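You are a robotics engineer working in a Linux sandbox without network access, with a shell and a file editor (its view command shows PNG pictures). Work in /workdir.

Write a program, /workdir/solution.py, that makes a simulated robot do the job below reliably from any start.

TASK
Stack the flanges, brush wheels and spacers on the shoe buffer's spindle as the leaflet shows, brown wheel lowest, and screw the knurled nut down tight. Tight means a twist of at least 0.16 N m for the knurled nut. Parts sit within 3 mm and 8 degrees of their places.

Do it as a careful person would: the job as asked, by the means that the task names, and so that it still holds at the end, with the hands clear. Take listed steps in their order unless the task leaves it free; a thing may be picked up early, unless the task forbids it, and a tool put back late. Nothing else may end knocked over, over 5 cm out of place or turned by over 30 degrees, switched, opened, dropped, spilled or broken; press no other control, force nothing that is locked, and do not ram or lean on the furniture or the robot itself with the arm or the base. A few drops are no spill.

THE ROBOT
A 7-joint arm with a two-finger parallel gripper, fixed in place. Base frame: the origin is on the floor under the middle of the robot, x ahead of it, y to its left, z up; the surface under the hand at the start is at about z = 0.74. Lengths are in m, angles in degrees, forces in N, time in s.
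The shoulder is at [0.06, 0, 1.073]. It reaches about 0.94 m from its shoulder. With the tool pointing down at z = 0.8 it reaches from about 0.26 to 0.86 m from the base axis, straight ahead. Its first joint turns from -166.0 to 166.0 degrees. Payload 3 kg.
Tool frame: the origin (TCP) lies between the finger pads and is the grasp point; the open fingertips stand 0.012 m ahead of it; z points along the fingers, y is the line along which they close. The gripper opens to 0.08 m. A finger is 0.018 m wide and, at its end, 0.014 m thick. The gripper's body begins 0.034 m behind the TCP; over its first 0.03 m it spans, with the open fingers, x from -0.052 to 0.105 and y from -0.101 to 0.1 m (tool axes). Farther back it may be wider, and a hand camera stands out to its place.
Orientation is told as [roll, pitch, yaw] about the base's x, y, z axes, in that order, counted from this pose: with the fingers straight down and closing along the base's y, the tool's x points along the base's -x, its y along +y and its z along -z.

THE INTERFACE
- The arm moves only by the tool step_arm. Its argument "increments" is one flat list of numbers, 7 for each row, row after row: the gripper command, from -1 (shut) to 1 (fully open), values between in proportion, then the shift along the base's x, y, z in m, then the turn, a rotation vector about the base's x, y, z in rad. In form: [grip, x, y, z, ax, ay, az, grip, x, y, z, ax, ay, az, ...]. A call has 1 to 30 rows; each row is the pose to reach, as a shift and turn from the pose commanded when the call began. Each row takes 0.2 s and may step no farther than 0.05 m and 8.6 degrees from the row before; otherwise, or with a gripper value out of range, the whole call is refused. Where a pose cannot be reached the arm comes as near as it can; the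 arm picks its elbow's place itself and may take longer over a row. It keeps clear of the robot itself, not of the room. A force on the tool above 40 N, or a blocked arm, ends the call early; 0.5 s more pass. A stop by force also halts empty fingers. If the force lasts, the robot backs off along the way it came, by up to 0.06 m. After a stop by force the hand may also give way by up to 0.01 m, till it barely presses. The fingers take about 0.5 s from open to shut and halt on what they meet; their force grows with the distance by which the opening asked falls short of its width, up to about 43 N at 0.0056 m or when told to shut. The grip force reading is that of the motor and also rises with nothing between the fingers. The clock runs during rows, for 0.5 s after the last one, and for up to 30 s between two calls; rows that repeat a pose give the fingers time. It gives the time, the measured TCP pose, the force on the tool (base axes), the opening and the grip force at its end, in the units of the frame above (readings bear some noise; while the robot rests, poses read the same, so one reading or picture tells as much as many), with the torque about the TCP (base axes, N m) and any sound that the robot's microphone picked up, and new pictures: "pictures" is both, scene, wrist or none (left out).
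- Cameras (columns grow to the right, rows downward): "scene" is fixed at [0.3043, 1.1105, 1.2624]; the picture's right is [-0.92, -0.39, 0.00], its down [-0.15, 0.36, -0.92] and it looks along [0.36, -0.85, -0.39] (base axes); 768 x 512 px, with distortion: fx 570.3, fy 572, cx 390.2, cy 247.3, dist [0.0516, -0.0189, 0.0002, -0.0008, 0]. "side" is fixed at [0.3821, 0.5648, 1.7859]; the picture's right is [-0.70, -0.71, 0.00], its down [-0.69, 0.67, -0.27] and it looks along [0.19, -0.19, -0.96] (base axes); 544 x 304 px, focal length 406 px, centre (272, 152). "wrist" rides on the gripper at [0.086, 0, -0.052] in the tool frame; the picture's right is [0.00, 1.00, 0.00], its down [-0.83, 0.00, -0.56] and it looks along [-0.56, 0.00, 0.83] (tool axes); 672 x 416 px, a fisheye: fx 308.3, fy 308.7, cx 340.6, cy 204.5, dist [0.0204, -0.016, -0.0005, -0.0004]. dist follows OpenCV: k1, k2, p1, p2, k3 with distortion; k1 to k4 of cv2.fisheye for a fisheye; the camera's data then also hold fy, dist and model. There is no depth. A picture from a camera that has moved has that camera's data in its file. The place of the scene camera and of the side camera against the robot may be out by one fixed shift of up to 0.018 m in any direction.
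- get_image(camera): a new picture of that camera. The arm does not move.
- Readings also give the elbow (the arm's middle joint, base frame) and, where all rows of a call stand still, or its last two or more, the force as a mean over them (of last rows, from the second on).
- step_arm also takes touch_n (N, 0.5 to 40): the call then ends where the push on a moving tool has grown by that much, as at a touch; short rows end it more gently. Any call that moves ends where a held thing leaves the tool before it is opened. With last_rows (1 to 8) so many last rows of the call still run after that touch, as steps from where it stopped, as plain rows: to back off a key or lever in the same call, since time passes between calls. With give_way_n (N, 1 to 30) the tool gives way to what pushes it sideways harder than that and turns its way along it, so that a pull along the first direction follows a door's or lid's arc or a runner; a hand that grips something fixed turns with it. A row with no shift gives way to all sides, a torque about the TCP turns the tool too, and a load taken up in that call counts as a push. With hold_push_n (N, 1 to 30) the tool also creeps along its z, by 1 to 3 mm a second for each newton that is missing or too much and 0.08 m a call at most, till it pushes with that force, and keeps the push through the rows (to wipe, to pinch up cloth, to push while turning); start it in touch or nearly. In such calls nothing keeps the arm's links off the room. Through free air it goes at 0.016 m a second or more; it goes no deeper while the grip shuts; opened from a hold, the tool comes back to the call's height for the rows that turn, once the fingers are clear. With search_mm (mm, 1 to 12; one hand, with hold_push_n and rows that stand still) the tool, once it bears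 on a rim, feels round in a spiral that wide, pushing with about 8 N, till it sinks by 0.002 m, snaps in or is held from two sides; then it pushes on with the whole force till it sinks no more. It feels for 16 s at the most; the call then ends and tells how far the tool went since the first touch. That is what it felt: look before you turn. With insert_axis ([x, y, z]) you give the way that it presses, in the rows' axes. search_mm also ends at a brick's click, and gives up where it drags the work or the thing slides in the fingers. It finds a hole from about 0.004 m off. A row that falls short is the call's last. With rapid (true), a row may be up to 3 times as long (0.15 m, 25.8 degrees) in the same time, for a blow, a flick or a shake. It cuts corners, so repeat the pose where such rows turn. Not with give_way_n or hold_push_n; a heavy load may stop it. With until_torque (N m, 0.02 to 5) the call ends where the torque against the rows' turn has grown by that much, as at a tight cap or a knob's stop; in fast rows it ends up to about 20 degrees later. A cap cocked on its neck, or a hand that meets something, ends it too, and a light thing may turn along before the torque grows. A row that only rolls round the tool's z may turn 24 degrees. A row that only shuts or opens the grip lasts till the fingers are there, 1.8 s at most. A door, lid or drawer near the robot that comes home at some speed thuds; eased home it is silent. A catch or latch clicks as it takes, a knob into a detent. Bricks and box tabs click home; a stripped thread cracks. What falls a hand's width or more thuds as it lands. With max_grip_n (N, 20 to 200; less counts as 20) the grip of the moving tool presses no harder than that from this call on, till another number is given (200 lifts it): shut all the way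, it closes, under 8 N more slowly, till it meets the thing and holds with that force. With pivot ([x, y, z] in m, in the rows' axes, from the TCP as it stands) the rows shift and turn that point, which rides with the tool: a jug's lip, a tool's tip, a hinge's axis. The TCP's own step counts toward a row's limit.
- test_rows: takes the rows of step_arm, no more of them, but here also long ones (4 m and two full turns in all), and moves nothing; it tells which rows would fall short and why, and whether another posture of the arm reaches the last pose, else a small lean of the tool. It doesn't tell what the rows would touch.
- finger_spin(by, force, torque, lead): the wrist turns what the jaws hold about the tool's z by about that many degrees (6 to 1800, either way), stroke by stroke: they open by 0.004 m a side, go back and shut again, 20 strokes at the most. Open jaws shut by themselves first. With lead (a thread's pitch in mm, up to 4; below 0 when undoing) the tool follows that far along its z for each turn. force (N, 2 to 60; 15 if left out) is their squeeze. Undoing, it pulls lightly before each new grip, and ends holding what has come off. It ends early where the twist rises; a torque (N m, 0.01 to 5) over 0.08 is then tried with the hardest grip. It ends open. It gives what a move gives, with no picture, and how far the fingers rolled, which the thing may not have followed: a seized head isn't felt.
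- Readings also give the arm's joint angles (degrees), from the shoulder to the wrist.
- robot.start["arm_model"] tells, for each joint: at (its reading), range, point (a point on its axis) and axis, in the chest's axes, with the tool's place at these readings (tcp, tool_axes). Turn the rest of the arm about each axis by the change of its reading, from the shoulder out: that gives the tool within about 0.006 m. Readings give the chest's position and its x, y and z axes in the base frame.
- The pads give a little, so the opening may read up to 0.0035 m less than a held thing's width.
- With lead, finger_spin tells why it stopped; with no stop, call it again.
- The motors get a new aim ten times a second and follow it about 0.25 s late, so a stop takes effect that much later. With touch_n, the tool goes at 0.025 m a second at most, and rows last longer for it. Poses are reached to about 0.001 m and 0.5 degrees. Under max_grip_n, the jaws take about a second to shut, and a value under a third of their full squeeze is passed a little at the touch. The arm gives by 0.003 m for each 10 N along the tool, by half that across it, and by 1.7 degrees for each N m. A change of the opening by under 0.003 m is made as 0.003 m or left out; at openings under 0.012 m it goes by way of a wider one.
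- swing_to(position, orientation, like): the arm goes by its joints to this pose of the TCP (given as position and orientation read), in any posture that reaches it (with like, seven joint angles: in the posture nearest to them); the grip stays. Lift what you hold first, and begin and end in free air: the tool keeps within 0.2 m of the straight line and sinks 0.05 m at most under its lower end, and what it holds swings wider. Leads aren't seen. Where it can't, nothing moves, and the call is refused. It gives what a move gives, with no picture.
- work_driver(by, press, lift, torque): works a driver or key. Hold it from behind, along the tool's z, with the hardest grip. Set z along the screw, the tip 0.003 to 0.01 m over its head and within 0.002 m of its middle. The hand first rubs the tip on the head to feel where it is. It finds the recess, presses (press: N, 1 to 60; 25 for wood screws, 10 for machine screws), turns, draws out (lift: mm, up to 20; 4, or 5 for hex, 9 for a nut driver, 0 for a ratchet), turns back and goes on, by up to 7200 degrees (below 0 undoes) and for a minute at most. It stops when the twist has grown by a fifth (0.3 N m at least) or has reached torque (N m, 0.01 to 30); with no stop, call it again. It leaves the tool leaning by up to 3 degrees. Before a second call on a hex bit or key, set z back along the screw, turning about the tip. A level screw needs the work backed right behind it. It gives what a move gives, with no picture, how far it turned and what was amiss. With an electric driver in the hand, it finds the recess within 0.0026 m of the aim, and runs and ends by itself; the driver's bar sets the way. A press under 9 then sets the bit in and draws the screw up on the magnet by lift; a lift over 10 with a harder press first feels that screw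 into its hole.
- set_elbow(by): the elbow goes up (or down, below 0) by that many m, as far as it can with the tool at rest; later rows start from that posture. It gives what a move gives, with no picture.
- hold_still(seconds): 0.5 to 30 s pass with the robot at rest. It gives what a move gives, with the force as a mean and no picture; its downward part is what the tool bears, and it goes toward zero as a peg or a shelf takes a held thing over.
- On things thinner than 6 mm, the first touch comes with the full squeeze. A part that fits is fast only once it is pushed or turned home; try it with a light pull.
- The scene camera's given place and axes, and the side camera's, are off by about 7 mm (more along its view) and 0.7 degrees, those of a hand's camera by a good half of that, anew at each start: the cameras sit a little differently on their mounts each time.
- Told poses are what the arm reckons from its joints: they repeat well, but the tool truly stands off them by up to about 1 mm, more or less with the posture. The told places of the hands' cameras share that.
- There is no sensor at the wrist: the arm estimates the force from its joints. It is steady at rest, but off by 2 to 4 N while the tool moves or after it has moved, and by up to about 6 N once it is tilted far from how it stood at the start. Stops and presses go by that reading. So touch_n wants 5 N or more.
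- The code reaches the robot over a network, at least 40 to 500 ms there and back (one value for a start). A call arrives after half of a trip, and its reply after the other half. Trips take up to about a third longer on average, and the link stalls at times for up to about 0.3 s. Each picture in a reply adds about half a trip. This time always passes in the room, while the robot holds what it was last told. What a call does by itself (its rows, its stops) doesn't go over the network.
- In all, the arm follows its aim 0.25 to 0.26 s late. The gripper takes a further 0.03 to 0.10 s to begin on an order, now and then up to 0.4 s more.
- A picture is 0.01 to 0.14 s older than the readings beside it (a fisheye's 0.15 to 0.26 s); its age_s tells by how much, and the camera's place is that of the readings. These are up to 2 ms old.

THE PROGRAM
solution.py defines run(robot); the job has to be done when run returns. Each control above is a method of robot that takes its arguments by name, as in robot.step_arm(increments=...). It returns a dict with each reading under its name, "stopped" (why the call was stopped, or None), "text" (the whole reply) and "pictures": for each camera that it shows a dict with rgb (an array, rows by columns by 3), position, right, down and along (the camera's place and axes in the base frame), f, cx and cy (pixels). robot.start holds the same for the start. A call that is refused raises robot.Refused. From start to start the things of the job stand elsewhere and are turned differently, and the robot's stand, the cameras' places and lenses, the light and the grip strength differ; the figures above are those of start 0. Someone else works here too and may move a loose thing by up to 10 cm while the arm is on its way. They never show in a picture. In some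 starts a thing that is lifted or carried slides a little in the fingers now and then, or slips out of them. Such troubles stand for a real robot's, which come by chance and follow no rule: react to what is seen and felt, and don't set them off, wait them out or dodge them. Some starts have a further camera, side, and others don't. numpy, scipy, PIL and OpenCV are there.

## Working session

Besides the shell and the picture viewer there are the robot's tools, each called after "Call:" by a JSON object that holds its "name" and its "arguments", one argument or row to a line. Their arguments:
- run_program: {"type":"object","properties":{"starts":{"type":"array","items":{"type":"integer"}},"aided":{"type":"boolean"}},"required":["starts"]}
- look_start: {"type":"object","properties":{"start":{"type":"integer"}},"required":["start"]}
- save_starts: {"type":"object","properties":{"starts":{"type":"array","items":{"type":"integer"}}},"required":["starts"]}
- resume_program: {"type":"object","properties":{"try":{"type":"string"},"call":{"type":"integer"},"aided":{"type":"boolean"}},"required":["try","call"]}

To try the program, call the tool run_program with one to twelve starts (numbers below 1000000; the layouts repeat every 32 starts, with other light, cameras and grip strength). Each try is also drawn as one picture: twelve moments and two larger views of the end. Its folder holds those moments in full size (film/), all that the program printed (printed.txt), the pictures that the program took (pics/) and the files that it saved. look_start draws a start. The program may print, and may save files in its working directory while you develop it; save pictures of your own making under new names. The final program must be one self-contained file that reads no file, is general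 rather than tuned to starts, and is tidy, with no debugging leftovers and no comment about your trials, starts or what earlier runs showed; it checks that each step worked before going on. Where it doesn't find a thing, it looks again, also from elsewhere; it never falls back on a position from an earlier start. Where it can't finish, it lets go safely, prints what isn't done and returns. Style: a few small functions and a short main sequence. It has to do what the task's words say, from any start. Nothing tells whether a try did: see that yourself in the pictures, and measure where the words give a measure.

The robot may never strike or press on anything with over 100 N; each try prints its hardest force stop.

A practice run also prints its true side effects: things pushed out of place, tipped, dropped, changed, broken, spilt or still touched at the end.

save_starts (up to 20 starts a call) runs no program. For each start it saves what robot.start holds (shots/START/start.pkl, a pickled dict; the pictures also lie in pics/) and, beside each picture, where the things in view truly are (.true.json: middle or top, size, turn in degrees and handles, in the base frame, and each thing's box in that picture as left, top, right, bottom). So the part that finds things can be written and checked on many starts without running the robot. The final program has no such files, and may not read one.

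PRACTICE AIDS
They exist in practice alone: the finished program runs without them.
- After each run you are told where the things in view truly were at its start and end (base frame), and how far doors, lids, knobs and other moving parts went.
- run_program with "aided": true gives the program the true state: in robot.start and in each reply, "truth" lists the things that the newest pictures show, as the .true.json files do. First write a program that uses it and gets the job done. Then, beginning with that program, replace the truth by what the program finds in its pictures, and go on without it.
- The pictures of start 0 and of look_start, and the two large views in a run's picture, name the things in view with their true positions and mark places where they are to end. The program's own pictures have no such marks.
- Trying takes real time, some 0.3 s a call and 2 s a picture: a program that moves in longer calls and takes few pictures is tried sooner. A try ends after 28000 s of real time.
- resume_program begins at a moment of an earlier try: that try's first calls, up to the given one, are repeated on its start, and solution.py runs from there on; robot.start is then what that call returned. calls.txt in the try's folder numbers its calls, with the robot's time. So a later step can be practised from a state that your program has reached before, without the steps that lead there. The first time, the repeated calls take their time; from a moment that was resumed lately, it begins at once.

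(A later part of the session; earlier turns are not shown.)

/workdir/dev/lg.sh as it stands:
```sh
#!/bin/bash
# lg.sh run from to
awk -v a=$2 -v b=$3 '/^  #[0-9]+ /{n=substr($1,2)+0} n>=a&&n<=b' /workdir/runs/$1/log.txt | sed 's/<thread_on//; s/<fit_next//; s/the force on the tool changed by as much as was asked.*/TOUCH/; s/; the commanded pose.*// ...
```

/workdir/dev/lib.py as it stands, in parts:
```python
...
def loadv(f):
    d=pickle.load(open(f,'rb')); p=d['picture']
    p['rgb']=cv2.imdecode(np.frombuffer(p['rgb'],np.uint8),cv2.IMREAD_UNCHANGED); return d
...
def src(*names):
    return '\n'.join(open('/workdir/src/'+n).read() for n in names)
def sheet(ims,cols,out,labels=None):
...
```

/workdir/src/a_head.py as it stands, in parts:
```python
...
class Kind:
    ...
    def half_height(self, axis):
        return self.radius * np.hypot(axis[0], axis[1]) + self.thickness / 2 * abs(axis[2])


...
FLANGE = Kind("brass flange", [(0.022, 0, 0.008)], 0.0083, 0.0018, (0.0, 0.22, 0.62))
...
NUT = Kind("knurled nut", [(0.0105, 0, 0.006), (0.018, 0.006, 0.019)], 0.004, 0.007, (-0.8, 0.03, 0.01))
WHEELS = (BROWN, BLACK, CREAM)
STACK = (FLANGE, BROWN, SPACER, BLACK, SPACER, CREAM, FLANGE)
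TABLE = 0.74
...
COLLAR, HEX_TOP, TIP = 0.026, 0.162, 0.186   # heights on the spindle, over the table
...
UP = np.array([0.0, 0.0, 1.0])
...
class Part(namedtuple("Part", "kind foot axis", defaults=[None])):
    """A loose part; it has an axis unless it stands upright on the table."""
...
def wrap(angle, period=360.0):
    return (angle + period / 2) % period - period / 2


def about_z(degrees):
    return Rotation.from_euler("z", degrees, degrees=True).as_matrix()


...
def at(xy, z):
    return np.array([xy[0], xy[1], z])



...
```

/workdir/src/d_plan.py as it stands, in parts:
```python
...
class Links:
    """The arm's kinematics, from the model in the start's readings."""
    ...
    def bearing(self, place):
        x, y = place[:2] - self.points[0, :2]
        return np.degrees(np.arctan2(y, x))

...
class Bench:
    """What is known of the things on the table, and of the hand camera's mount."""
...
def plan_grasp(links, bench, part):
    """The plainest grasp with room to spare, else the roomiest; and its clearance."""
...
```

Call:
{"name": "run_program", "arguments": {
  "starts": [0,2,3,4,5,6,10,12],
  "aided": true
}}

```text
start 0: the program ran to its end; ended at 774 s after 301 calls; force stops 0; side effects: none; picture: runs/014_start0/film.png
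truly, at the start (base frame, m): brass flange middle [0.683, 0.356, 0.744], turned -142.0 degrees; brown brush wheel middle [0.496, 0.242, 0.758], turned -110.0 degrees; spacer middle [0.54, 0.486, 0.745], turned 33.0 degrees; black brush wheel middle [0.655, 0.612, 0.758], turned -154.0 degrees; spacer middle [0.72, 0.269, 0.745], turned 180.0 degrees; cream wool wheel middle [0.659, 0.2, 0.758], turned -70.0 degrees; brass flange middle [0.588, 0.106, 0.744], turned 89.0 degrees; knurled nut middle [0.468, 0.571, 0.749], turned -178.0 degrees
truly, at the end (base frame, m): brass flange middle [0.59, 0.369, 0.77], turned -120.0 degrees; brown brush wheel middle [0.59, 0.37, 0.792], turned -89.0 degrees; spacer middle [0.59, 0.37, 0.815], turned 22.0 degrees; black brush wheel middle [0.59, 0.37, 0.838], turned -150.0 degrees; spacer middle [0.59, 0.37, 0.861], turned 121.0 degrees; cream wool wheel middle [0.59, 0.37, 0.884], turned -31.0 degrees; brass flange middle [0.59, 0.369, 0.906], turned 112.0 degrees; knurled nut middle [0.59, 0.37, 0.92], turned 162.0 degrees; leaflet middle [0.947, 0.442, 0.873], turned -95.0 degrees
Looking again: TESTDROP spacer plate
  now [] [] missing []
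Looking again: TESTDROP cream wool wheel plate
  now [] [('spacer', [0.59, 0.37, 0.861], 180)] missing []
Looking again: TESTDROP cream wool wheel plate
  now [] [('spacer', [0.59, 0.37, 0.861], 180)] missing []
The nut stands a twist of 0.52 N m
Not fitted: []

start 2: the program ran to its end; ended at 1039 s after 390 calls; force stops 0; side effects: none; picture: runs/014_start2/film.png
truly, at the start (base frame, m): brass flange middle [0.548, 0.439, 0.744], turned 117.0 degrees; brown brush wheel middle [0.477, 0.247, 0.758], turned -165.0 degrees; spacer middle [0.386, 0.173, 0.745], turned -75.0 degrees; black brush wheel middle [0.474, 0.554, 0.758], turned -103.0 degrees; spacer middle [0.679, 0.319, 0.745], turned 129.0 degrees; cream wool wheel middle [0.661, 0.131, 0.758], turned 14.0 degrees; brass flange middle [0.761, 0.123, 0.744], turned 44.0 degrees; knurled nut middle [0.723, 0.231, 0.749], turned 142.0 degrees
truly, at the end (base frame, m): brass flange middle [0.59, 0.271, 0.77], turned 104.0 degrees; brown brush wheel middle [0.59, 0.27, 0.792], turned -151.0 degrees; spacer middle [0.589, 0.27, 0.815], turned 127.0 degrees; black brush wheel middle [0.59, 0.27, 0.838], turned -152.0 degrees; spacer middle [0.59, 0.27, 0.861], turned -78.0 degrees; cream wool wheel middle [0.59, 0.271, 0.884], turned 30.0 degrees; brass flange middle [0.59, 0.27, 0.906], turned 60.0 degrees; knurled nut middle [0.59, 0.27, 0.92], turned 160.0 degrees; leaflet middle [0.927, 0.258, 0.873], turned -90.0 degrees
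Looking again: TESTDROP spacer tilt
  now [] [] missing []
Looking again: the spacer is not where it was
  now [] [] missing []
Looking again: TESTDROP spacer plate
  now [] [('spacer', [0.436, 0.256, 0.745], 180)] missing []
Looking again: TESTDROP spacer tilt
  now [] [] missing []
  now [] [] missing []
The nut stands a twist of 0.46 N m
Not fitted: []

start 3: the program ran to its end; ended at 1279 s after 439 calls; force stops 0; side effects: none; picture: runs/014_start3/film.png
truly, at the start (base frame, m): brass flange middle [0.661, 0.253, 0.744], turned -60.0 degrees; brown brush wheel middle [0.567, 0.23, 0.758], turned -36.0 degrees; spacer middle [0.749, 0.086, 0.745], turned -2.0 degrees; black brush wheel middle [0.419, 0.363, 0.758], turned -28.0 degrees; spacer middle [0.54, 0.585, 0.745], turned 68.0 degrees; cream wool wheel middle [0.383, 0.127, 0.758], turned -2.0 degrees; brass flange middle [0.75, 0.208, 0.744], turned 50.0 degrees; knurled nut middle [0.692, 0.322, 0.749], turned 109.0 degrees
truly, at the end (base frame, m): brass flange middle [0.59, 0.37, 0.906], turned 90.0 degrees; brown brush wheel middle [0.59, 0.37, 0.792], turned -31.0 degrees; spacer middle [0.59, 0.37, 0.861], turned 24.0 degrees; black brush wheel middle [0.59, 0.37, 0.838], turned -30.0 degrees; spacer middle [0.59, 0.37, 0.815], turned -53.0 degrees; cream wool wheel middle [0.59, 0.37, 0.884], turned 30.0 degrees; brass flange middle [0.59, 0.37, 0.77], turned 59.0 degrees; knurled nut middle [0.59, 0.37, 0.92], turned 147.0 degrees; leaflet middle [0.935, 0.285, 0.873], turned -89.0 degrees
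Looking again: TESTDROP brass flange tilt
  now [] [('brass ', [0.506, 0.108, 0.907], 57)] missing []
Looking again: TESTDROP brass flange plate
  now [] [('brass ', [0.506, 0.108, 0.907], 57)] missing []
Looking again: the brown brush wheel slipped out of the fingers
  now [] [('brass ', [0.506, 0.108, 0.907], 57)] missing []
Looking again: the spacer slipped out of the fingers
  now [] [('brass ', [0.506, 0.108, 0.907], 57)] missing []
Looking again: TESTDROP spacer tilt
  now [] [('brass ', [0.506, 0.108, 0.907], 57)] missing []
  now [] [('brass ', [0.59, 0.37, 0.906], 180)] missing []
Looking again: the knurled nut is not where it was
  now [] [('brass ', [0.59, 0.37, 0.906], 180)] missing []
The nut stands a twist of 0.48 N m
Not fitted: []

start 4: the program ran to its end; ended at 1030 s after 410 calls; force stops 0; side effects: none; picture: runs/014_start4/film.png
truly, at the start (base frame, m): brass flange middle [0.373, 0.301, 0.744], turned 42.0 degrees; brown brush wheel middle [0.592, 0.117, 0.758], turned 118.0 degrees; spacer middle [0.696, -0.024, 0.745], turned 13.0 degrees; black brush wheel middle [0.518, 0.396, 0.758], turned -111.0 degrees; spacer middle [0.612, 0.423, 0.745], turned -74.0 degrees; cream wool wheel middle [0.476, 0.033, 0.758], turned -82.0 degrees; brass flange middle [0.725, 0.232, 0.744], turned 64.0 degrees; knurled nut middle [0.598, 0.483, 0.749], turned 75.0 degrees
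truly, at the end (base frame, m): brass flange middle [0.59, 0.27, 0.906], turned 175.0 degrees; brown brush wheel middle [0.59, 0.27, 0.792], turned 150.0 degrees; spacer middle [0.59, 0.27, 0.861], turned 42.0 degrees; black brush wheel middle [0.59, 0.27, 0.838], turned -153.0 degrees; spacer middle [0.59, 0.27, 0.815], turned -16.0 degrees; cream wool wheel middle [0.59, 0.27, 0.884], turned -31.0 degrees; brass flange middle [0.59, 0.27, 0.77], turned 67.0 degrees; knurled nut middle [0.59, 0.27, 0.92], turned 56.0 degrees; leaflet middle [0.936, 0.225, 0.873], turned -92.0 degrees
Looking again: the brass flange slipped out of the fingers
  now [] [] missing []
Looking again: the brown brush wheel is not where it was
  now [] [] missing []
Looking again: TESTDROP spacer tilt
  now [] [] missing []
Looking again: the black brush wheel slipped out of the fingers
  now [] [] missing []
Looking again: TESTDROP cream wool wheel plate
  now [] [] missing []
Looking again: TESTDROP brass flange tilt
  now [] [] missing []
Looking again: the knurled nut slipped out of the fingers
  now [] [] missing []
The nut stands a twist of 0.49 N m
Not fitted: []

start 5: the program ran to its end; ended at 925 s after 340 calls; force stops 0; side effects: none; picture: runs/014_start5/film.png
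truly, at the start (base frame, m): brass flange middle [0.403, 0.451, 0.744], turned -106.0 degrees; brown brush wheel middle [0.597, 0.332, 0.758], turned -45.0 degrees; spacer middle [0.401, 0.568, 0.745], turned 73.0 degrees; black brush wheel middle [0.672, 0.542, 0.758], turned -13.0 degrees; spacer middle [0.496, 0.342, 0.745], turned 68.0 degrees; cream wool wheel middle [0.521, 0.689, 0.758], turned -117.0 degrees; brass flange middle [0.487, 0.431, 0.744], turned 142.0 degrees; knurled nut middle [0.429, 0.734, 0.749], turned -94.0 degrees
truly, at the end (base frame, m): brass flange middle [0.545, 0.502, 0.77], turned -124.0 degrees; brown brush wheel middle [0.544, 0.502, 0.792], turned -45.0 degrees; spacer middle [0.545, 0.502, 0.815], turned -42.0 degrees; black brush wheel middle [0.544, 0.502, 0.838], turned -49.0 degrees; spacer middle [0.545, 0.502, 0.861], turned 76.0 degrees; cream wool wheel middle [0.545, 0.502, 0.884], turned -110.0 degrees; brass flange middle [0.544, 0.502, 0.906], turned -6.0 degrees; knurled nut middle [0.544, 0.502, 0.92], turned -152.0 degrees; leaflet middle [0.696, 0.792, 0.873], turned -50.0 degrees
Looking again: TESTDROP brass flange plate
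  now [] [] missing []
REFUSED swing
Looking again: TESTDROP brass flange tilt
  now [] [] missing []
REFUSED swing
REFUSED swing
Looking again: TESTDROP spacer tilt
  now [] [('spacer', [0.471, 0.408, 0.745], 180)] missing []
  now [] [('spacer', [0.545, 0.502, 0.815], 180)] missing []
The nut stands a twist of 0.58 N m
Not fitted: []

start 6: the program ran to its end; ended at 1682 s after 743 calls; force stops 0; side effects: none; picture: runs/014_start6/film.png
truly, at the start (base frame, m): brass flange middle [0.73, 0.162, 0.744], turned -81.0 degrees; brown brush wheel middle [0.688, 0.028, 0.758], turned 6.0 degrees; spacer middle [0.502, 0.111, 0.745], turned 179.0 degrees; black brush wheel middle [0.585, 0.503, 0.758], turned -123.0 degrees; spacer middle [0.44, 0.524, 0.745], turned 36.0 degrees; cream wool wheel middle [0.593, 0.096, 0.758], turned -3.0 degrees; brass flange middle [0.687, 0.293, 0.744], turned -58.0 degrees; knurled nut middle [0.494, 0.398, 0.749], turned 52.0 degrees
truly, at the end (base frame, m): brass flange middle [0.59, 0.271, 0.905], turned -67.0 degrees; brown brush wheel middle [0.59, 0.27, 0.792], turned 30.0 degrees; spacer middle [0.59, 0.27, 0.815], turned -167.0 degrees; black brush wheel middle [0.59, 0.27, 0.838], turned -151.0 degrees; spacer middle [0.59, 0.27, 0.861], turned 12.0 degrees; cream wool wheel middle [0.59, 0.27, 0.883], turned 31.0 degrees; brass flange middle [0.59, 0.27, 0.77], turned -57.0 degrees; knurled nut middle [0.592, 0.307, 0.765], turned -1.0 degrees
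Looking again: the cream wool wheel slipped out of the fingers
  now [] [] missing []
Looking again: the knurled nut slipped out of the fingers
  now [] [('knurle', [0.592, 0.307, 0.765], 90)] missing ['knurle']
Looking again: the knurled nut is not to be seen
  now [] [('knurle', [0.592, 0.307, 0.765], 90)] missing ['knurle']
Looking again: the knurled nut is not to be seen
  now [] [('knurle', [0.592, 0.307, 0.765], 90)] missing ['knurle']
Looking again: the knurled nut is not to be seen
  now [('knurle', [0.592, 0.305, 0.766], np.float64(86.0))] [('knurle', [0.592, 0.307, 0.765], 90)] missing []
Looking again: there is no room to grip the knurled nut
  now [] [('knurle', [0.592, 0.307, 0.765], 90)] missing ['knurle']
Looking again: the knurled nut is not to be seen
  now [] [('knurle', [0.592, 0.307, 0.765], 90)] missing ['knurle']
Looking again: the knurled nut is not to be seen
  now [('knurle', [0.592, 0.308, 0.762], np.float64(52.0))] [('knurle', [0.592, 0.307, 0.765], 90)] missing []
Looking again: there is no room to grip the knurled nut
  now [] [('knurle', [0.592, 0.307, 0.765], 90)] missing ['knurle']
Looking again: the knurled nut is not to be seen
  now [] [('knurle', [0.592, 0.307, 0.765], 90)] missing ['knurle']
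Looking again: the knurled nut is not to be seen
  now [] [('knurle', [0.592, 0.307, 0.765], 90)] missing ['knurle']
Looking again: the knurled nut is not to be seen
  now [] [('knurle', [0.592, 0.307, 0.765], 90)] missing ['knurle']
Looking again: the knurled nut is not to be seen
  now [] [('knurle', [0.592, 0.307, 0.765], 90)] missing ['knurle']
Looking again: the knurled nut is not to be seen
  now [('knurle', [0.592, 0.306, 0.766], np.float64(128.0))] [('knurle', [0.592, 0.307, 0.765], 90)] missing []
Looking again: there is no room to grip the knurled nut
  now [] [('knurle', [0.592, 0.307, 0.765], 90)] missing ['knurle']
Looking again: the knurled nut is not to be seen
  now [] [('knurle', [0.592, 0.307, 0.765], 90)] missing ['knurle']
Not fitted: ['knurled nut']

start 10: the program ran to its end; ended at 1119 s after 417 calls; force stops 0; side effects: none; picture: runs/014_start10/film.png
truly, at the start (base frame, m): brass flange middle [0.715, 0.098, 0.744], turned -37.0 degrees; brown brush wheel middle [0.475, -0.479, 0.758], turned -167.0 degrees; spacer middle [0.496, -0.239, 0.745], turned -161.0 degrees; black brush wheel middle [0.553, -0.02, 0.758], turned 58.0 degrees; spacer middle [0.738, -0.058, 0.745], turned 17.0 degrees; cream wool wheel middle [0.564, -0.397, 0.758], turned 51.0 degrees; brass flange middle [0.618, -0.534, 0.744], turned -34.0 degrees; knurled nut middle [0.661, -0.323, 0.749], turned 99.0 degrees
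truly, at the end (base frame, m): brass flange middle [0.59, -0.23, 0.906], turned -69.0 degrees; brown brush wheel middle [0.59, -0.23, 0.792], turned -151.0 degrees; spacer middle [0.59, -0.23, 0.815], turned -166.0 degrees; black brush wheel middle [0.59, -0.23, 0.838], turned 30.0 degrees; spacer middle [0.591, -0.23, 0.861], turned -139.0 degrees; cream wool wheel middle [0.59, -0.23, 0.884], turned 91.0 degrees; brass flange middle [0.589, -0.23, 0.77], turned -14.0 degrees; knurled nut middle [0.59, -0.23, 0.92], turned -94.0 degrees; leaflet middle [0.896, -0.105, 0.873], turned -94.0 degrees
Looking again: the spacer is not where it was
  now [] [] missing []
Looking again: TESTDROP spacer tilt
  now [] [('spacer', [0.546, -0.018, 0.894], 52)] missing []
Looking again: TESTDROP spacer plate
  now [] [] missing []
  now [] [] missing []
Looking again: TESTDROP knurled nut tilt
  now [] [] missing []
  now [] [] missing []
The nut stands a twist of 0.53 N m
Not fitted: []

start 12: the program ran to its end; ended at 1045 s after 344 calls; force stops 0; side effects: none; picture: runs/014_start12/film.png
truly, at the start (base frame, m): brass flange middle [0.499, 0.139, 0.744], turned 138.0 degrees; brown brush wheel middle [0.511, 0.028, 0.758], turned -5.0 degrees; spacer middle [0.667, 0.174, 0.745], turned 103.0 degrees; black brush wheel middle [0.526, 0.327, 0.758], turned 16.0 degrees; spacer middle [0.669, 0.382, 0.745], turned 159.0 degrees; cream wool wheel middle [0.663, 0.058, 0.758], turned -162.0 degrees; brass flange middle [0.655, -0.023, 0.744], turned 14.0 degrees; knurled nut middle [0.694, 0.317, 0.749], turned -60.0 degrees
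truly, at the end (base frame, m): brass flange middle [0.59, 0.17, 0.77], turned 119.0 degrees; brown brush wheel middle [0.59, 0.17, 0.792], turned 30.0 degrees; spacer middle [0.59, 0.171, 0.815], turned 103.0 degrees; black brush wheel middle [0.59, 0.17, 0.838], turned -29.0 degrees; spacer middle [0.59, 0.17, 0.861], turned -139.0 degrees; cream wool wheel middle [0.59, 0.17, 0.884], turned -150.0 degrees; brass flange middle [0.59, 0.171, 0.906], turned 37.0 degrees; knurled nut middle [0.59, 0.17, 0.92], turned -69.0 degrees; leaflet middle [0.927, 0.304, 0.873], turned -80.0 degrees
Looking again: TESTDROP brass flange plate
  now [('brass ', [0.652, 0.181, 0.752], np.float64(21.0)), ('spacer', [0.847, 0.378, 0.75], np.float64(55.0))] [('brass ', [0.652, 0.181, 0.752], 23)] missing []
Looking again: the brass flange is not in the fingers
  now [] [] missing []
Looking again: the brass flange slipped out of the fingers
  now [] [] missing []
Looking again: TESTDROP spacer tilt
  now [] [] missing []
The nut stands a twist of 0.35 N m
Not fitted: []
```

```bash
cd /workdir; grep -h '^\*\* .*slipped' runs/014*/log.txt | cut -c1-120; echo; grep '^   fit' runs/014*/log.txt | sed 's/runs.014_//; s/log.txt://; s/ z=.*tilt/ tilt/' | cut -c1-150 | awk 'NR<=60'; echo; grep -A12 '^\*\* TESTDROP brass flange plate' runs/014_start12/log.txt | head -0; grep '^   part\|^   rest\|^leaflet' runs/014_start12/log.txt | sed -n '11,19p' | cut -c1-130
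```

```text
** the brass flange slipped out of the fingers call 123 pic 40 at [0.658 0.212 0.96 ]
** the brown brush wheel slipped out of the fingers call 119 pic 40 at [0.582 0.312 1.019]
** the spacer slipped out of the fingers call 165 pic 55 at [0.591 0.419 1.025]
** the brass flange slipped out of the fingers call 39 pic 15 at [0.724 0.231 0.841]
** the black brush wheel slipped out of the fingers call 179 pic 59 at [0.518 0.396 0.839]
** the knurled nut slipped out of the fingers call 342 pic 109 at [0.599 0.483 0.888]
** the cream wool wheel slipped out of the fingers call 135 pic 40 at [0.593 0.096 0.916]
** the knurled nut slipped out of the fingers call 201 pic 60 at [0.533 0.445 1.006]

start0/   fit cream wool wheel 4 0.41 [0.6615 0.3789 0.7608] [ 6. 76.] true c=[0.663, 0.379, 0.758] tilt=0
start10/   fit knurled nut 4 0.36 [ 0.555  -0.0173  0.7514] [  3. -41.] true c=[0.555, -0.018, 0.749] tilt=0
start10/   fit knurled nut 4 0.35 [ 0.303  -0.0057  0.7517] [   5. -143.] true c=[0.303, -0.006, 0.749] tilt=0
start10/   fit knurled nut 4 0.36 [ 0.5537 -0.0188  0.7522] [  1. -12.] true c=[0.554, -0.019, 0.749] tilt=0
start12/   fit brass flange 4 0.82 [0.6518 0.1809 0.7523] [ 21. 160.] true c=[0.652, 0.181, 0.752] tilt=23
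start12/   fit spacer 7 0.26 [0.8364 0.3836 0.7557] [44. 65.] true c=[0.669, 0.382, 0.745] tilt=0
start12/   fit spacer 4 0.26 [0.847  0.3777 0.7498] [55. 61.] true c=[0.669, 0.382, 0.745] tilt=0
start2/   fit spacer 4 0.41 [0.6898 0.5663 0.7443] [  1. -12.] true c=[0.69, 0.566, 0.745] tilt=0
start2/   fit spacer 4 0.60 [0.5775 0.4133 0.744 ] [   2. -171.] true c=[0.577, 0.413, 0.745] tilt=0
start2/   fit knurled nut 4 0.45 [0.4745 0.5539 0.7523] [   2. -156.] true c=[0.474, 0.554, 0.749] tilt=0
start3/   fit spacer 4 0.64 [0.7554 0.1963 0.7443] [   4. -106.] true c=[0.749, 0.086, 0.745] tilt=0
start3/   fit knurled nut 4 0.46 [0.4177 0.3648 0.7519] [  6. 118.] true c=[0.417, 0.364, 0.749] tilt=0
start3/   fit knurled nut 4 0.46 [0.4302 0.4307 0.7521] [  2. 167.] true c=[0.43, 0.43, 0.749] tilt=0
start4/   fit knurled nut 4 0.44 [0.5983 0.4829 0.752 ] [  6. 170.] true c=[0.598, 0.483, 0.749] tilt=0
start5/   fit knurled nut 4 0.44 [0.4027 0.4504 0.7523] [  5. 162.] true c=[0.403, 0.45, 0.749] tilt=0
start6/   fit knurled nut 7 0.37 [0.5901 0.3128 0.7678] [ 47. 127.] true c=[0.592, 0.307, 0.765] tilt=90
start6/   fit knurled nut 4 0.23 [0.592  0.3066 0.7658] [130. -69.] true c=[0.592, 0.307, 0.765] tilt=90
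start6/   fit knurled nut 7 0.32 [0.5928 0.3127 0.767 ] [128. -33.] true c=[0.592, 0.307, 0.765] tilt=90
start6/   fit knurled nut 4 0.23 [0.5912 0.3095 0.7676] [74. 85.] true c=[0.592, 0.307, 0.765] tilt=90
start6/   fit knurled nut 7 0.30 [0.2241 0.2287 0.7595] [39.  2.] true c=[0.592, 0.307, 0.765] tilt=90
start6/   fit knurled nut 4 0.20 [0.2094 0.2235 0.7552] [ 91. 106.] true c=[0.592, 0.307, 0.765] tilt=90
start6/   fit knurled nut 7 0.35 [0.5974 0.2992 0.7541] [ 41. 140.] true c=[0.592, 0.307, 0.765] tilt=90
start6/   fit knurled nut 4 0.29 [0.5915 0.3049 0.7661] [ 86. -91.] true c=[0.592, 0.307, 0.765] tilt=90
start6/   fit knurled nut 7 0.36 [0.5918 0.3121 0.7659] [ 42. 141.] true c=[0.592, 0.307, 0.765] tilt=90
start6/   fit knurled nut 4 0.23 [0.5916 0.3077 0.7666] [ 53. -99.] true c=[0.592, 0.307, 0.765] tilt=90
start6/   fit knurled nut 7 0.30 [0.231  0.2274 0.7651] [38.  9.] true c=[0.592, 0.307, 0.765] tilt=90
start6/   fit knurled nut 4 0.17 [0.2131 0.2227 0.7571] [ 88. -76.] true c=[0.592, 0.307, 0.765] tilt=90
start6/   fit knurled nut 7 0.35 [0.5951 0.3092 0.7623] [127. -54.] true c=[0.592, 0.307, 0.765] tilt=90
start6/   fit knurled nut 4 0.24 [0.5917 0.308  0.7622] [ 52. -90.] true c=[0.592, 0.307, 0.765] tilt=90
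start6/   fit knurled nut 7 0.33 [0.5934 0.3102 0.7627] [131. -51.] true c=[0.592, 0.307, 0.765] tilt=90
start6/   fit knurled nut 4 0.24 [0.5923 0.3068 0.7656] [131. -69.] true c=[0.592, 0.307, 0.765] tilt=90
start6/   fit knurled nut 7 0.30 [0.2292 0.2273 0.7653] [38. 12.] true c=[0.592, 0.307, 0.765] tilt=90
start6/   fit knurled nut 4 0.19 [0.2124 0.2229 0.757 ] [ 91. 106.] true c=[0.592, 0.307, 0.765] tilt=90
start6/   fit knurled nut 7 0.34 [0.594  0.3108 0.7637] [132. -47.] true c=[0.592, 0.307, 0.765] tilt=90
start6/   fit knurled nut 4 0.24 [0.5921 0.3054 0.7622] [ 14. -60.] true c=[0.592, 0.307, 0.765] tilt=90
start6/   fit knurled nut 7 0.33 [0.5925 0.313  0.7667] [128. -34.] true c=[0.592, 0.307, 0.765] tilt=90
start6/   fit knurled nut 4 0.23 [0.5917 0.3048 0.7626] [ 11. -64.] true c=[0.592, 0.307, 0.765] tilt=90
start6/   fit knurled nut 7 0.30 [0.229  0.2271 0.7638] [39. 10.] true c=[0.592, 0.307, 0.765] tilt=90
start6/   fit knurled nut 4 0.21 [0.2103 0.2223 0.7552] [ 91. 104.] true c=[0.592, 0.307, 0.765] tilt=90
start6/   fit knurled nut 7 0.34 [0.5914 0.3121 0.7659] [ 46. 134.] true c=[0.592, 0.307, 0.765] tilt=90
start6/   fit knurled nut 4 0.25 [0.5921 0.3063 0.7656] [128. -70.] true c=[0.592, 0.307, 0.765] tilt=90
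start6/   fit knurled nut 7 0.32 [0.5943 0.3105 0.7639] [127. -46.] true c=[0.592, 0.307, 0.765] tilt=90
start6/   fit knurled nut 4 0.23 [0.5915 0.3078 0.764 ] [ 51. -89.] true c=[0.592, 0.307, 0.765] tilt=90
start6/   fit knurled nut 7 0.30 [0.2293 0.2265 0.7629] [39. 11.] true c=[0.592, 0.307, 0.765] tilt=90
start6/   fit knurled nut 4 0.21 [0.2101 0.2221 0.7552] [ 92. 104.] true c=[0.592, 0.307, 0.765] tilt=90

   part black brush wheel [0.5261 0.3281 0.74  ] 0.88 true c=[0.526, 0.327, 0.758] z=[0.74, 0.776] yaw=16.0 tilt=0
   part brass flange [ 0.6548 -0.0219  0.74  ] 0.83 true c=[0.655, -0.023, 0.744] z=[0.74, 0.748] yaw=14.0 tilt=0
   part brown brush wheel [0.5098 0.0281 0.74  ] 0.77 true c=[0.511, 0.028, 0.758] z=[0.74, 0.776] yaw=-5.0 tilt=0
   part cream wool wheel [0.6636 0.0581 0.74  ] 0.75 true c=[0.663, 0.058, 0.758] z=[0.74, 0.776] yaw=-162.0 tilt=0
   part brass flange [0.6523 0.1818 0.74  ] 0.65 true c=[0.652, 0.181, 0.752] z=[0.738, 0.766] yaw=133.0 tilt=23
   part spacer [0.6686 0.3831 0.74  ] 0.61 true c=[0.669, 0.382, 0.745] z=[0.74, 0.75] yaw=159.0 tilt=0
   part knurled nut [0.6936 0.3181 0.74  ] 0.55 true c=[0.694, 0.317, 0.749] z=[0.74, 0.759] yaw=-60.0 tilt=0
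   rest []
   part black brush wheel [0.5261 0.3281 0.74  ] 0.89 true c=[0.526, 0.327, 0.758] z=[0.74, 0.776] yaw=16.0 tilt=0
```

```bash
cd /workdir && grep 'PIC.*examine' runs/014_start6/log.txt | head -14 | awk '{printf $3" "}'; echo; grep 'PIC.*examine' runs/014_start12/log.txt | head -14 | awk '{printf $3" "}'; echo; grep -n 'slipped' runs/014_start6/log.txt
```

```text
68 69 70 71 80 81 82 83 92 93 94 95 104 105 
22 23 24 25 26 27 28 29 
206:** the cream wool wheel slipped out of the fingers call 135 pic 40 at [0.593 0.096 0.916]
310:** the knurled nut slipped out of the fingers call 201 pic 60 at [0.533 0.445 1.006]
```

```bash
cd /workdir && cat > dev/t20.py <<'E'
import sys; sys.path.insert(0,'/workdir/dev')
from lib import *
def crop(r,n):
    im=loadv('/workdir/runs/%s/v%03d.pkl'%(r,n))['picture']['rgb'][90:290,236:436]
    return cv2.resize(im,None,fx=1.7,fy=1.7,interpolation=cv2.INTER_CUBIC)
a=[crop('014_start6',n) for n in (68,69,70,71)]
b=[crop('014_start12',n) for n in (22,23,24,25)]
sheet(a+b,4,'/workdir/o.png')
E
python3 dev/t20.py; dev/lg.sh 014_start6 199 203 170; grep '^\*\* ' runs/014_start12/log.txt | head -8 | cut -c1-150
```

```text
  #199 381 go<to_height<rise p=[0.4936, 0.3986, 1.0203] y=72.7 t=-0.3 F=[-0.4, 0.5, -1.6] Tz=-0.13 w=0.0350 g=30 q=[40, 10, 2, 114, -1, 57, -30] 
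   want [0.5856 0.5049 1.02  ] 224 -56.02603409178644 [  44.   26.    0.  117.    0.  -19. -180.]
  #200 383 swing<travel<lower_onto p=[0.5331, 0.445, 1.0058] y=117.3 t=-14.5 F=[-1.9, 1.9, -1.7] Tz=-0.13 w=0.0000 g=21 q=[48, 24, -2, 95, -14, 67, -65] heard: thud | sto
** the knurled nut slipped out of the fingers call 201 pic 60 at [0.533 0.445 1.006]
  #201 384 jaws<let_go<assemble p=[0.5343, 0.4425, 1.0062] y=116.7 t=-14.7 F=[-1.5, 0.0, -1.4] Tz=0.12 w=0.0801 g=0 q=[48, 24, -2, 95, -14, 67, -64] 
  #202 386 go<to_height<rise p=[0.5344, 0.4424, 1.0197] y=116.7 t=-14.6 F=[-0.6, 0.3, -1.3] Tz=-0.1 w=0.0801 g=0 q=[48, 23, -2, 94, -14, 69, -65] 
  #203 387 jaws<let_go<assemble p=[0.5344, 0.4424, 1.0198] y=116.7 t=-14.6 F=[-0.5, 0.3, -1.2] Tz=-0.1 w=0.0801 g=0 q=[48, 23, -2, 94, -14, 69, -65] 
   want [0.4389 0.5208 1.07  ] 0 0.0 [54. 17.  0. 96. -0. 67. 54.]
** pick brass flange [0.499 0.139 0.74 ] [47.622  0.     0.     0.     0.   ] 0.04
** TESTDROP brass flange plate call 42 pic 15 at [0.655 0.179 1.02 ]
**   now [('brass ', [0.652, 0.181, 0.752], np.float64(21.0)), ('spacer', [0.847, 0.378, 0.75], np.float64(55.0))] [('brass ', [0.652, 0.181, 0.752], 
** pick brass flange [0.653 0.18  0.749] [-2.3e+01 -2.4e+01  0.0e+00 -1.3e-02  8.0e-03] 0.016
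** the brass flange is not in the fingers call 96 pic 30 at [0.656 0.193 0.764]
**   now [] [] missing []
** pick brass flange [0.659 0.211 0.74 ] [ -0.62 -24.     0.     0.     0.  ] 0.025
** the brass flange slipped out of the fingers call 123 pic 40 at [0.658 0.212 0.96 ]
```

View /workdir/o.png

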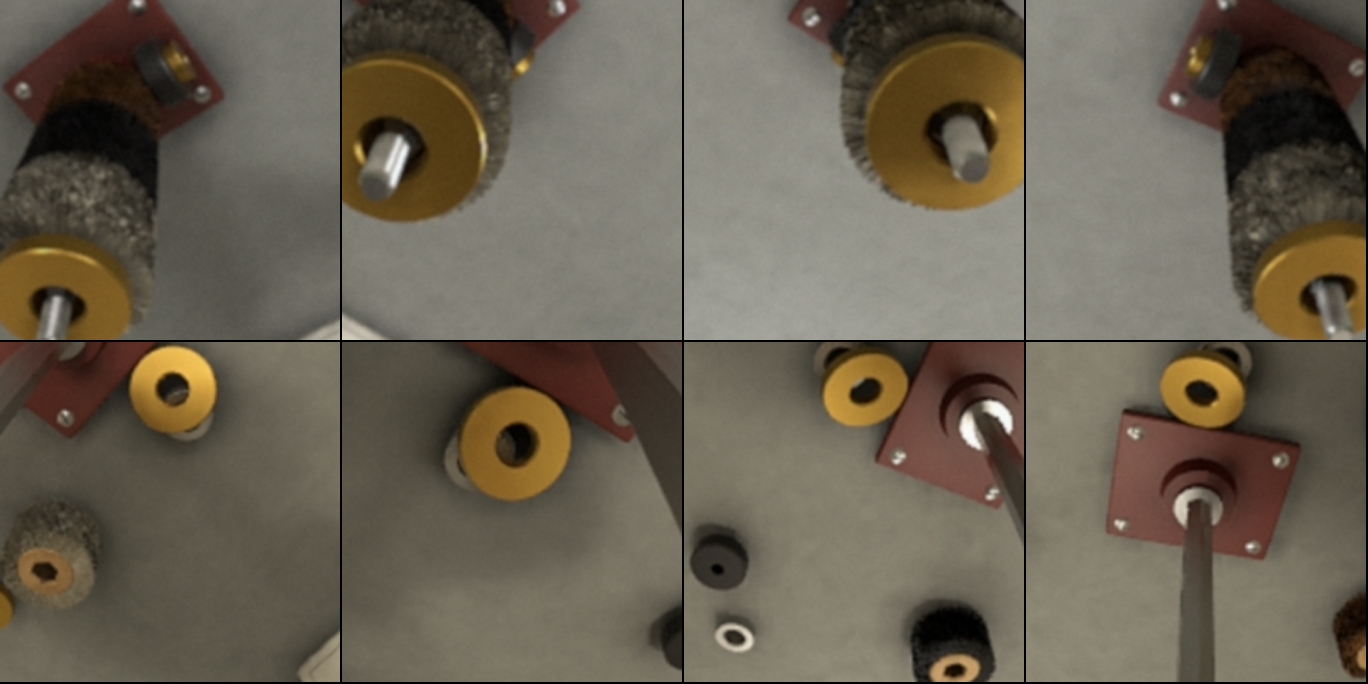

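```bash
cd /workdir && nproc && cat > dev/t22.py <<'E'
import sys,time; sys.path.insert(0,'/workdir/dev')
from lib import *
from multiprocessing import Pool
exec(src('a_head.py','b_cam.py','c_parts.py','d_plan.py'))
LOG=print
RUNS=sorted(glob.glob('/workdir/runs/014*')+glob.glob('/workdir/runs/010*'))
def case(i):
    global TILTS
    rng=np.random.default_rng(i); r=RUNS[i%len(RUNS)]; s=int(r.split('start')[1])
    b=pickle.load(open(r+'/v012.pkl','rb'))['bench']
    bench=Bench(b['mount'],b['plate']); bench.leaflet=b['leaflet']
    links=Links(pickle.load(open('/workdir/shots/%d/start.pkl'%s,'rb')))
    n=rng.choice([2,3,4,5,6,7,7]); order=list(STACK)+[NUT]; kind=order[n]; bench.seat=COLLAR+sum(k.height for k in order[:n])
    a=rng.uniform(0,360); u=about_z(a)[:,0]; loc=u@about_z(bench.plate[2]); 
    edge=min(0.04/abs(loc[0]),0.05/abs(loc[1])); nl=np.array([np.sign(loc[0]),0,0]) if 0.04/abs(loc[0])<0.05/abs(loc[1]) else np.array([0,np.sign(loc[1]),0]); nrm=about_z(bench.plate[2])@nl
    mode=rng.choice(['on','lean','next']+(['side','side'] if kind==NUT else []))
    if kind in WHEELS: mode='next'
    c=at(bench.plate,TABLE)
    if mode=='on':
        d=rng.uniform(0.018+kind.radius,max(edge,0.02+kind.radius)); part=Part(kind,c+u*d+UP*0.008,UP*1.0)
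    elif mode=='lean':
        l=np.radians(18 if kind==FLANGE else 25); ax=UP*np.cos(l)+nrm*np.sin(l); m=c+u*edge+nrm*kind.radius*rng.uniform(0.2,0.8)+UP*kind.half_height(ax); part=Part(kind,m-ax*kind.waist,ax)
    elif mode=='next': part=Part(kind,c+u*edge+nrm*(kind.radius+rng.uniform(0,0.006)))
    else:
        ax=u*rng.choice([-1,1]); m=c+u*0.037+UP*0.026; part=Part(kind,m-ax*kind.waist,ax)
    out=[]
    for T in (list(range(-48,25,6)),list(range(-66,-48,3))+list(range(-48,37,6))):
        TILTS=T; g,gap=plan_grasp(links,bench,part); out.append((g,gap))
        if gap>0.008: out.append((g,gap)); break
    return kind.name[:6],n,mode,round(np.linalg.norm((part.middle-c)[:2])*1000),round(wrap(a-links.bearing(c))),round(out[0][1]*1000) if out[0][0] else 0,round(out[1][1]*1000) if out[1][0] else 0,out[1][0] and (out[1][0].tilt,out[1][0].swing,round(out[1][0].shift*1000))
with Pool(4) as p: R=p.map(case,range(72),1)
for r in sorted(R,key=lambda r:(r[2],r[3])):
    if r[5]<8: print(*r)
import collections
for m in ('on','lean','next','side'):
    x=[r for r in R if r[2]==m]; print(m,len(x),sum(r[5]>2 for r in x),sum(r[6]>2 for r in x))
E
time python3 dev/t22.py
```

```text
2
knurle 7 lean 47 -40 0 0 None
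knurle 7 lean 49 26 0 0 None
brass  6 lean 52 -45 0 0 None
knurle 7 lean 54 -148 0 4 (30, -30, 17)
brass  6 lean 56 -146 0 4 (30, -30, 13)
spacer 4 next 58 176 7 7 (-48, 30, -21)
spacer 4 next 60 -29 5 5 (24, 0, 21)
cream  5 next 71 -18 4 4 (6, -60, 7)
spacer 2 on 34 108 0 0 None
spacer 4 on 34 141 0 0 None
spacer 2 on 36 -92 0 6 (-54, 0, 21)
spacer 2 on 37 153 0 6 (-54, 0, 21)
knurle 7 on 38 155 0 0 None
knurle 7 on 38 155 0 0 None
brass  6 on 40 -54 0 0 None
knurle 7 on 40 -143 0 0 None
spacer 4 on 41 111 0 6 (-54, 0, -21)
brass  6 on 44 58 0 0 None
knurle 7 on 47 67 0 4 (-57, 0, 17)
spacer 4 on 49 97 6 9 (-54, 0, -21)
knurle 7 side 37 47 0 0 None
knurle 7 side 37 138 0 3 (-63, 0, -17)
knurle 7 side 37 -78 0 3 (-63, 0, -17)
knurle 7 side 37 57 0 3 (-63, 0, 17)
knurle 7 side 37 -79 0 3 (-63, 0, 17)
knurle 7 side 37 -93 0 3 (-63, 0, -17)
knurle 7 side 37 118 0 3 (-63, 0, 17)
knurle 7 side 37 -106 0 3 (-63, 0, -17)
knurle 7 side 37 161 0 3 (-63, 0, -17)
knurle 7 side 37 -88 0 3 (-63, 0, -17)
knurle 7 side 37 -157 0 3 (-63, 0, 17)
on 12 1 5
lean 13 8 10
next 36 36 36
side 11 0 10
real	1m52.163s
user	3m34.979s
sys	0m0.250s
```

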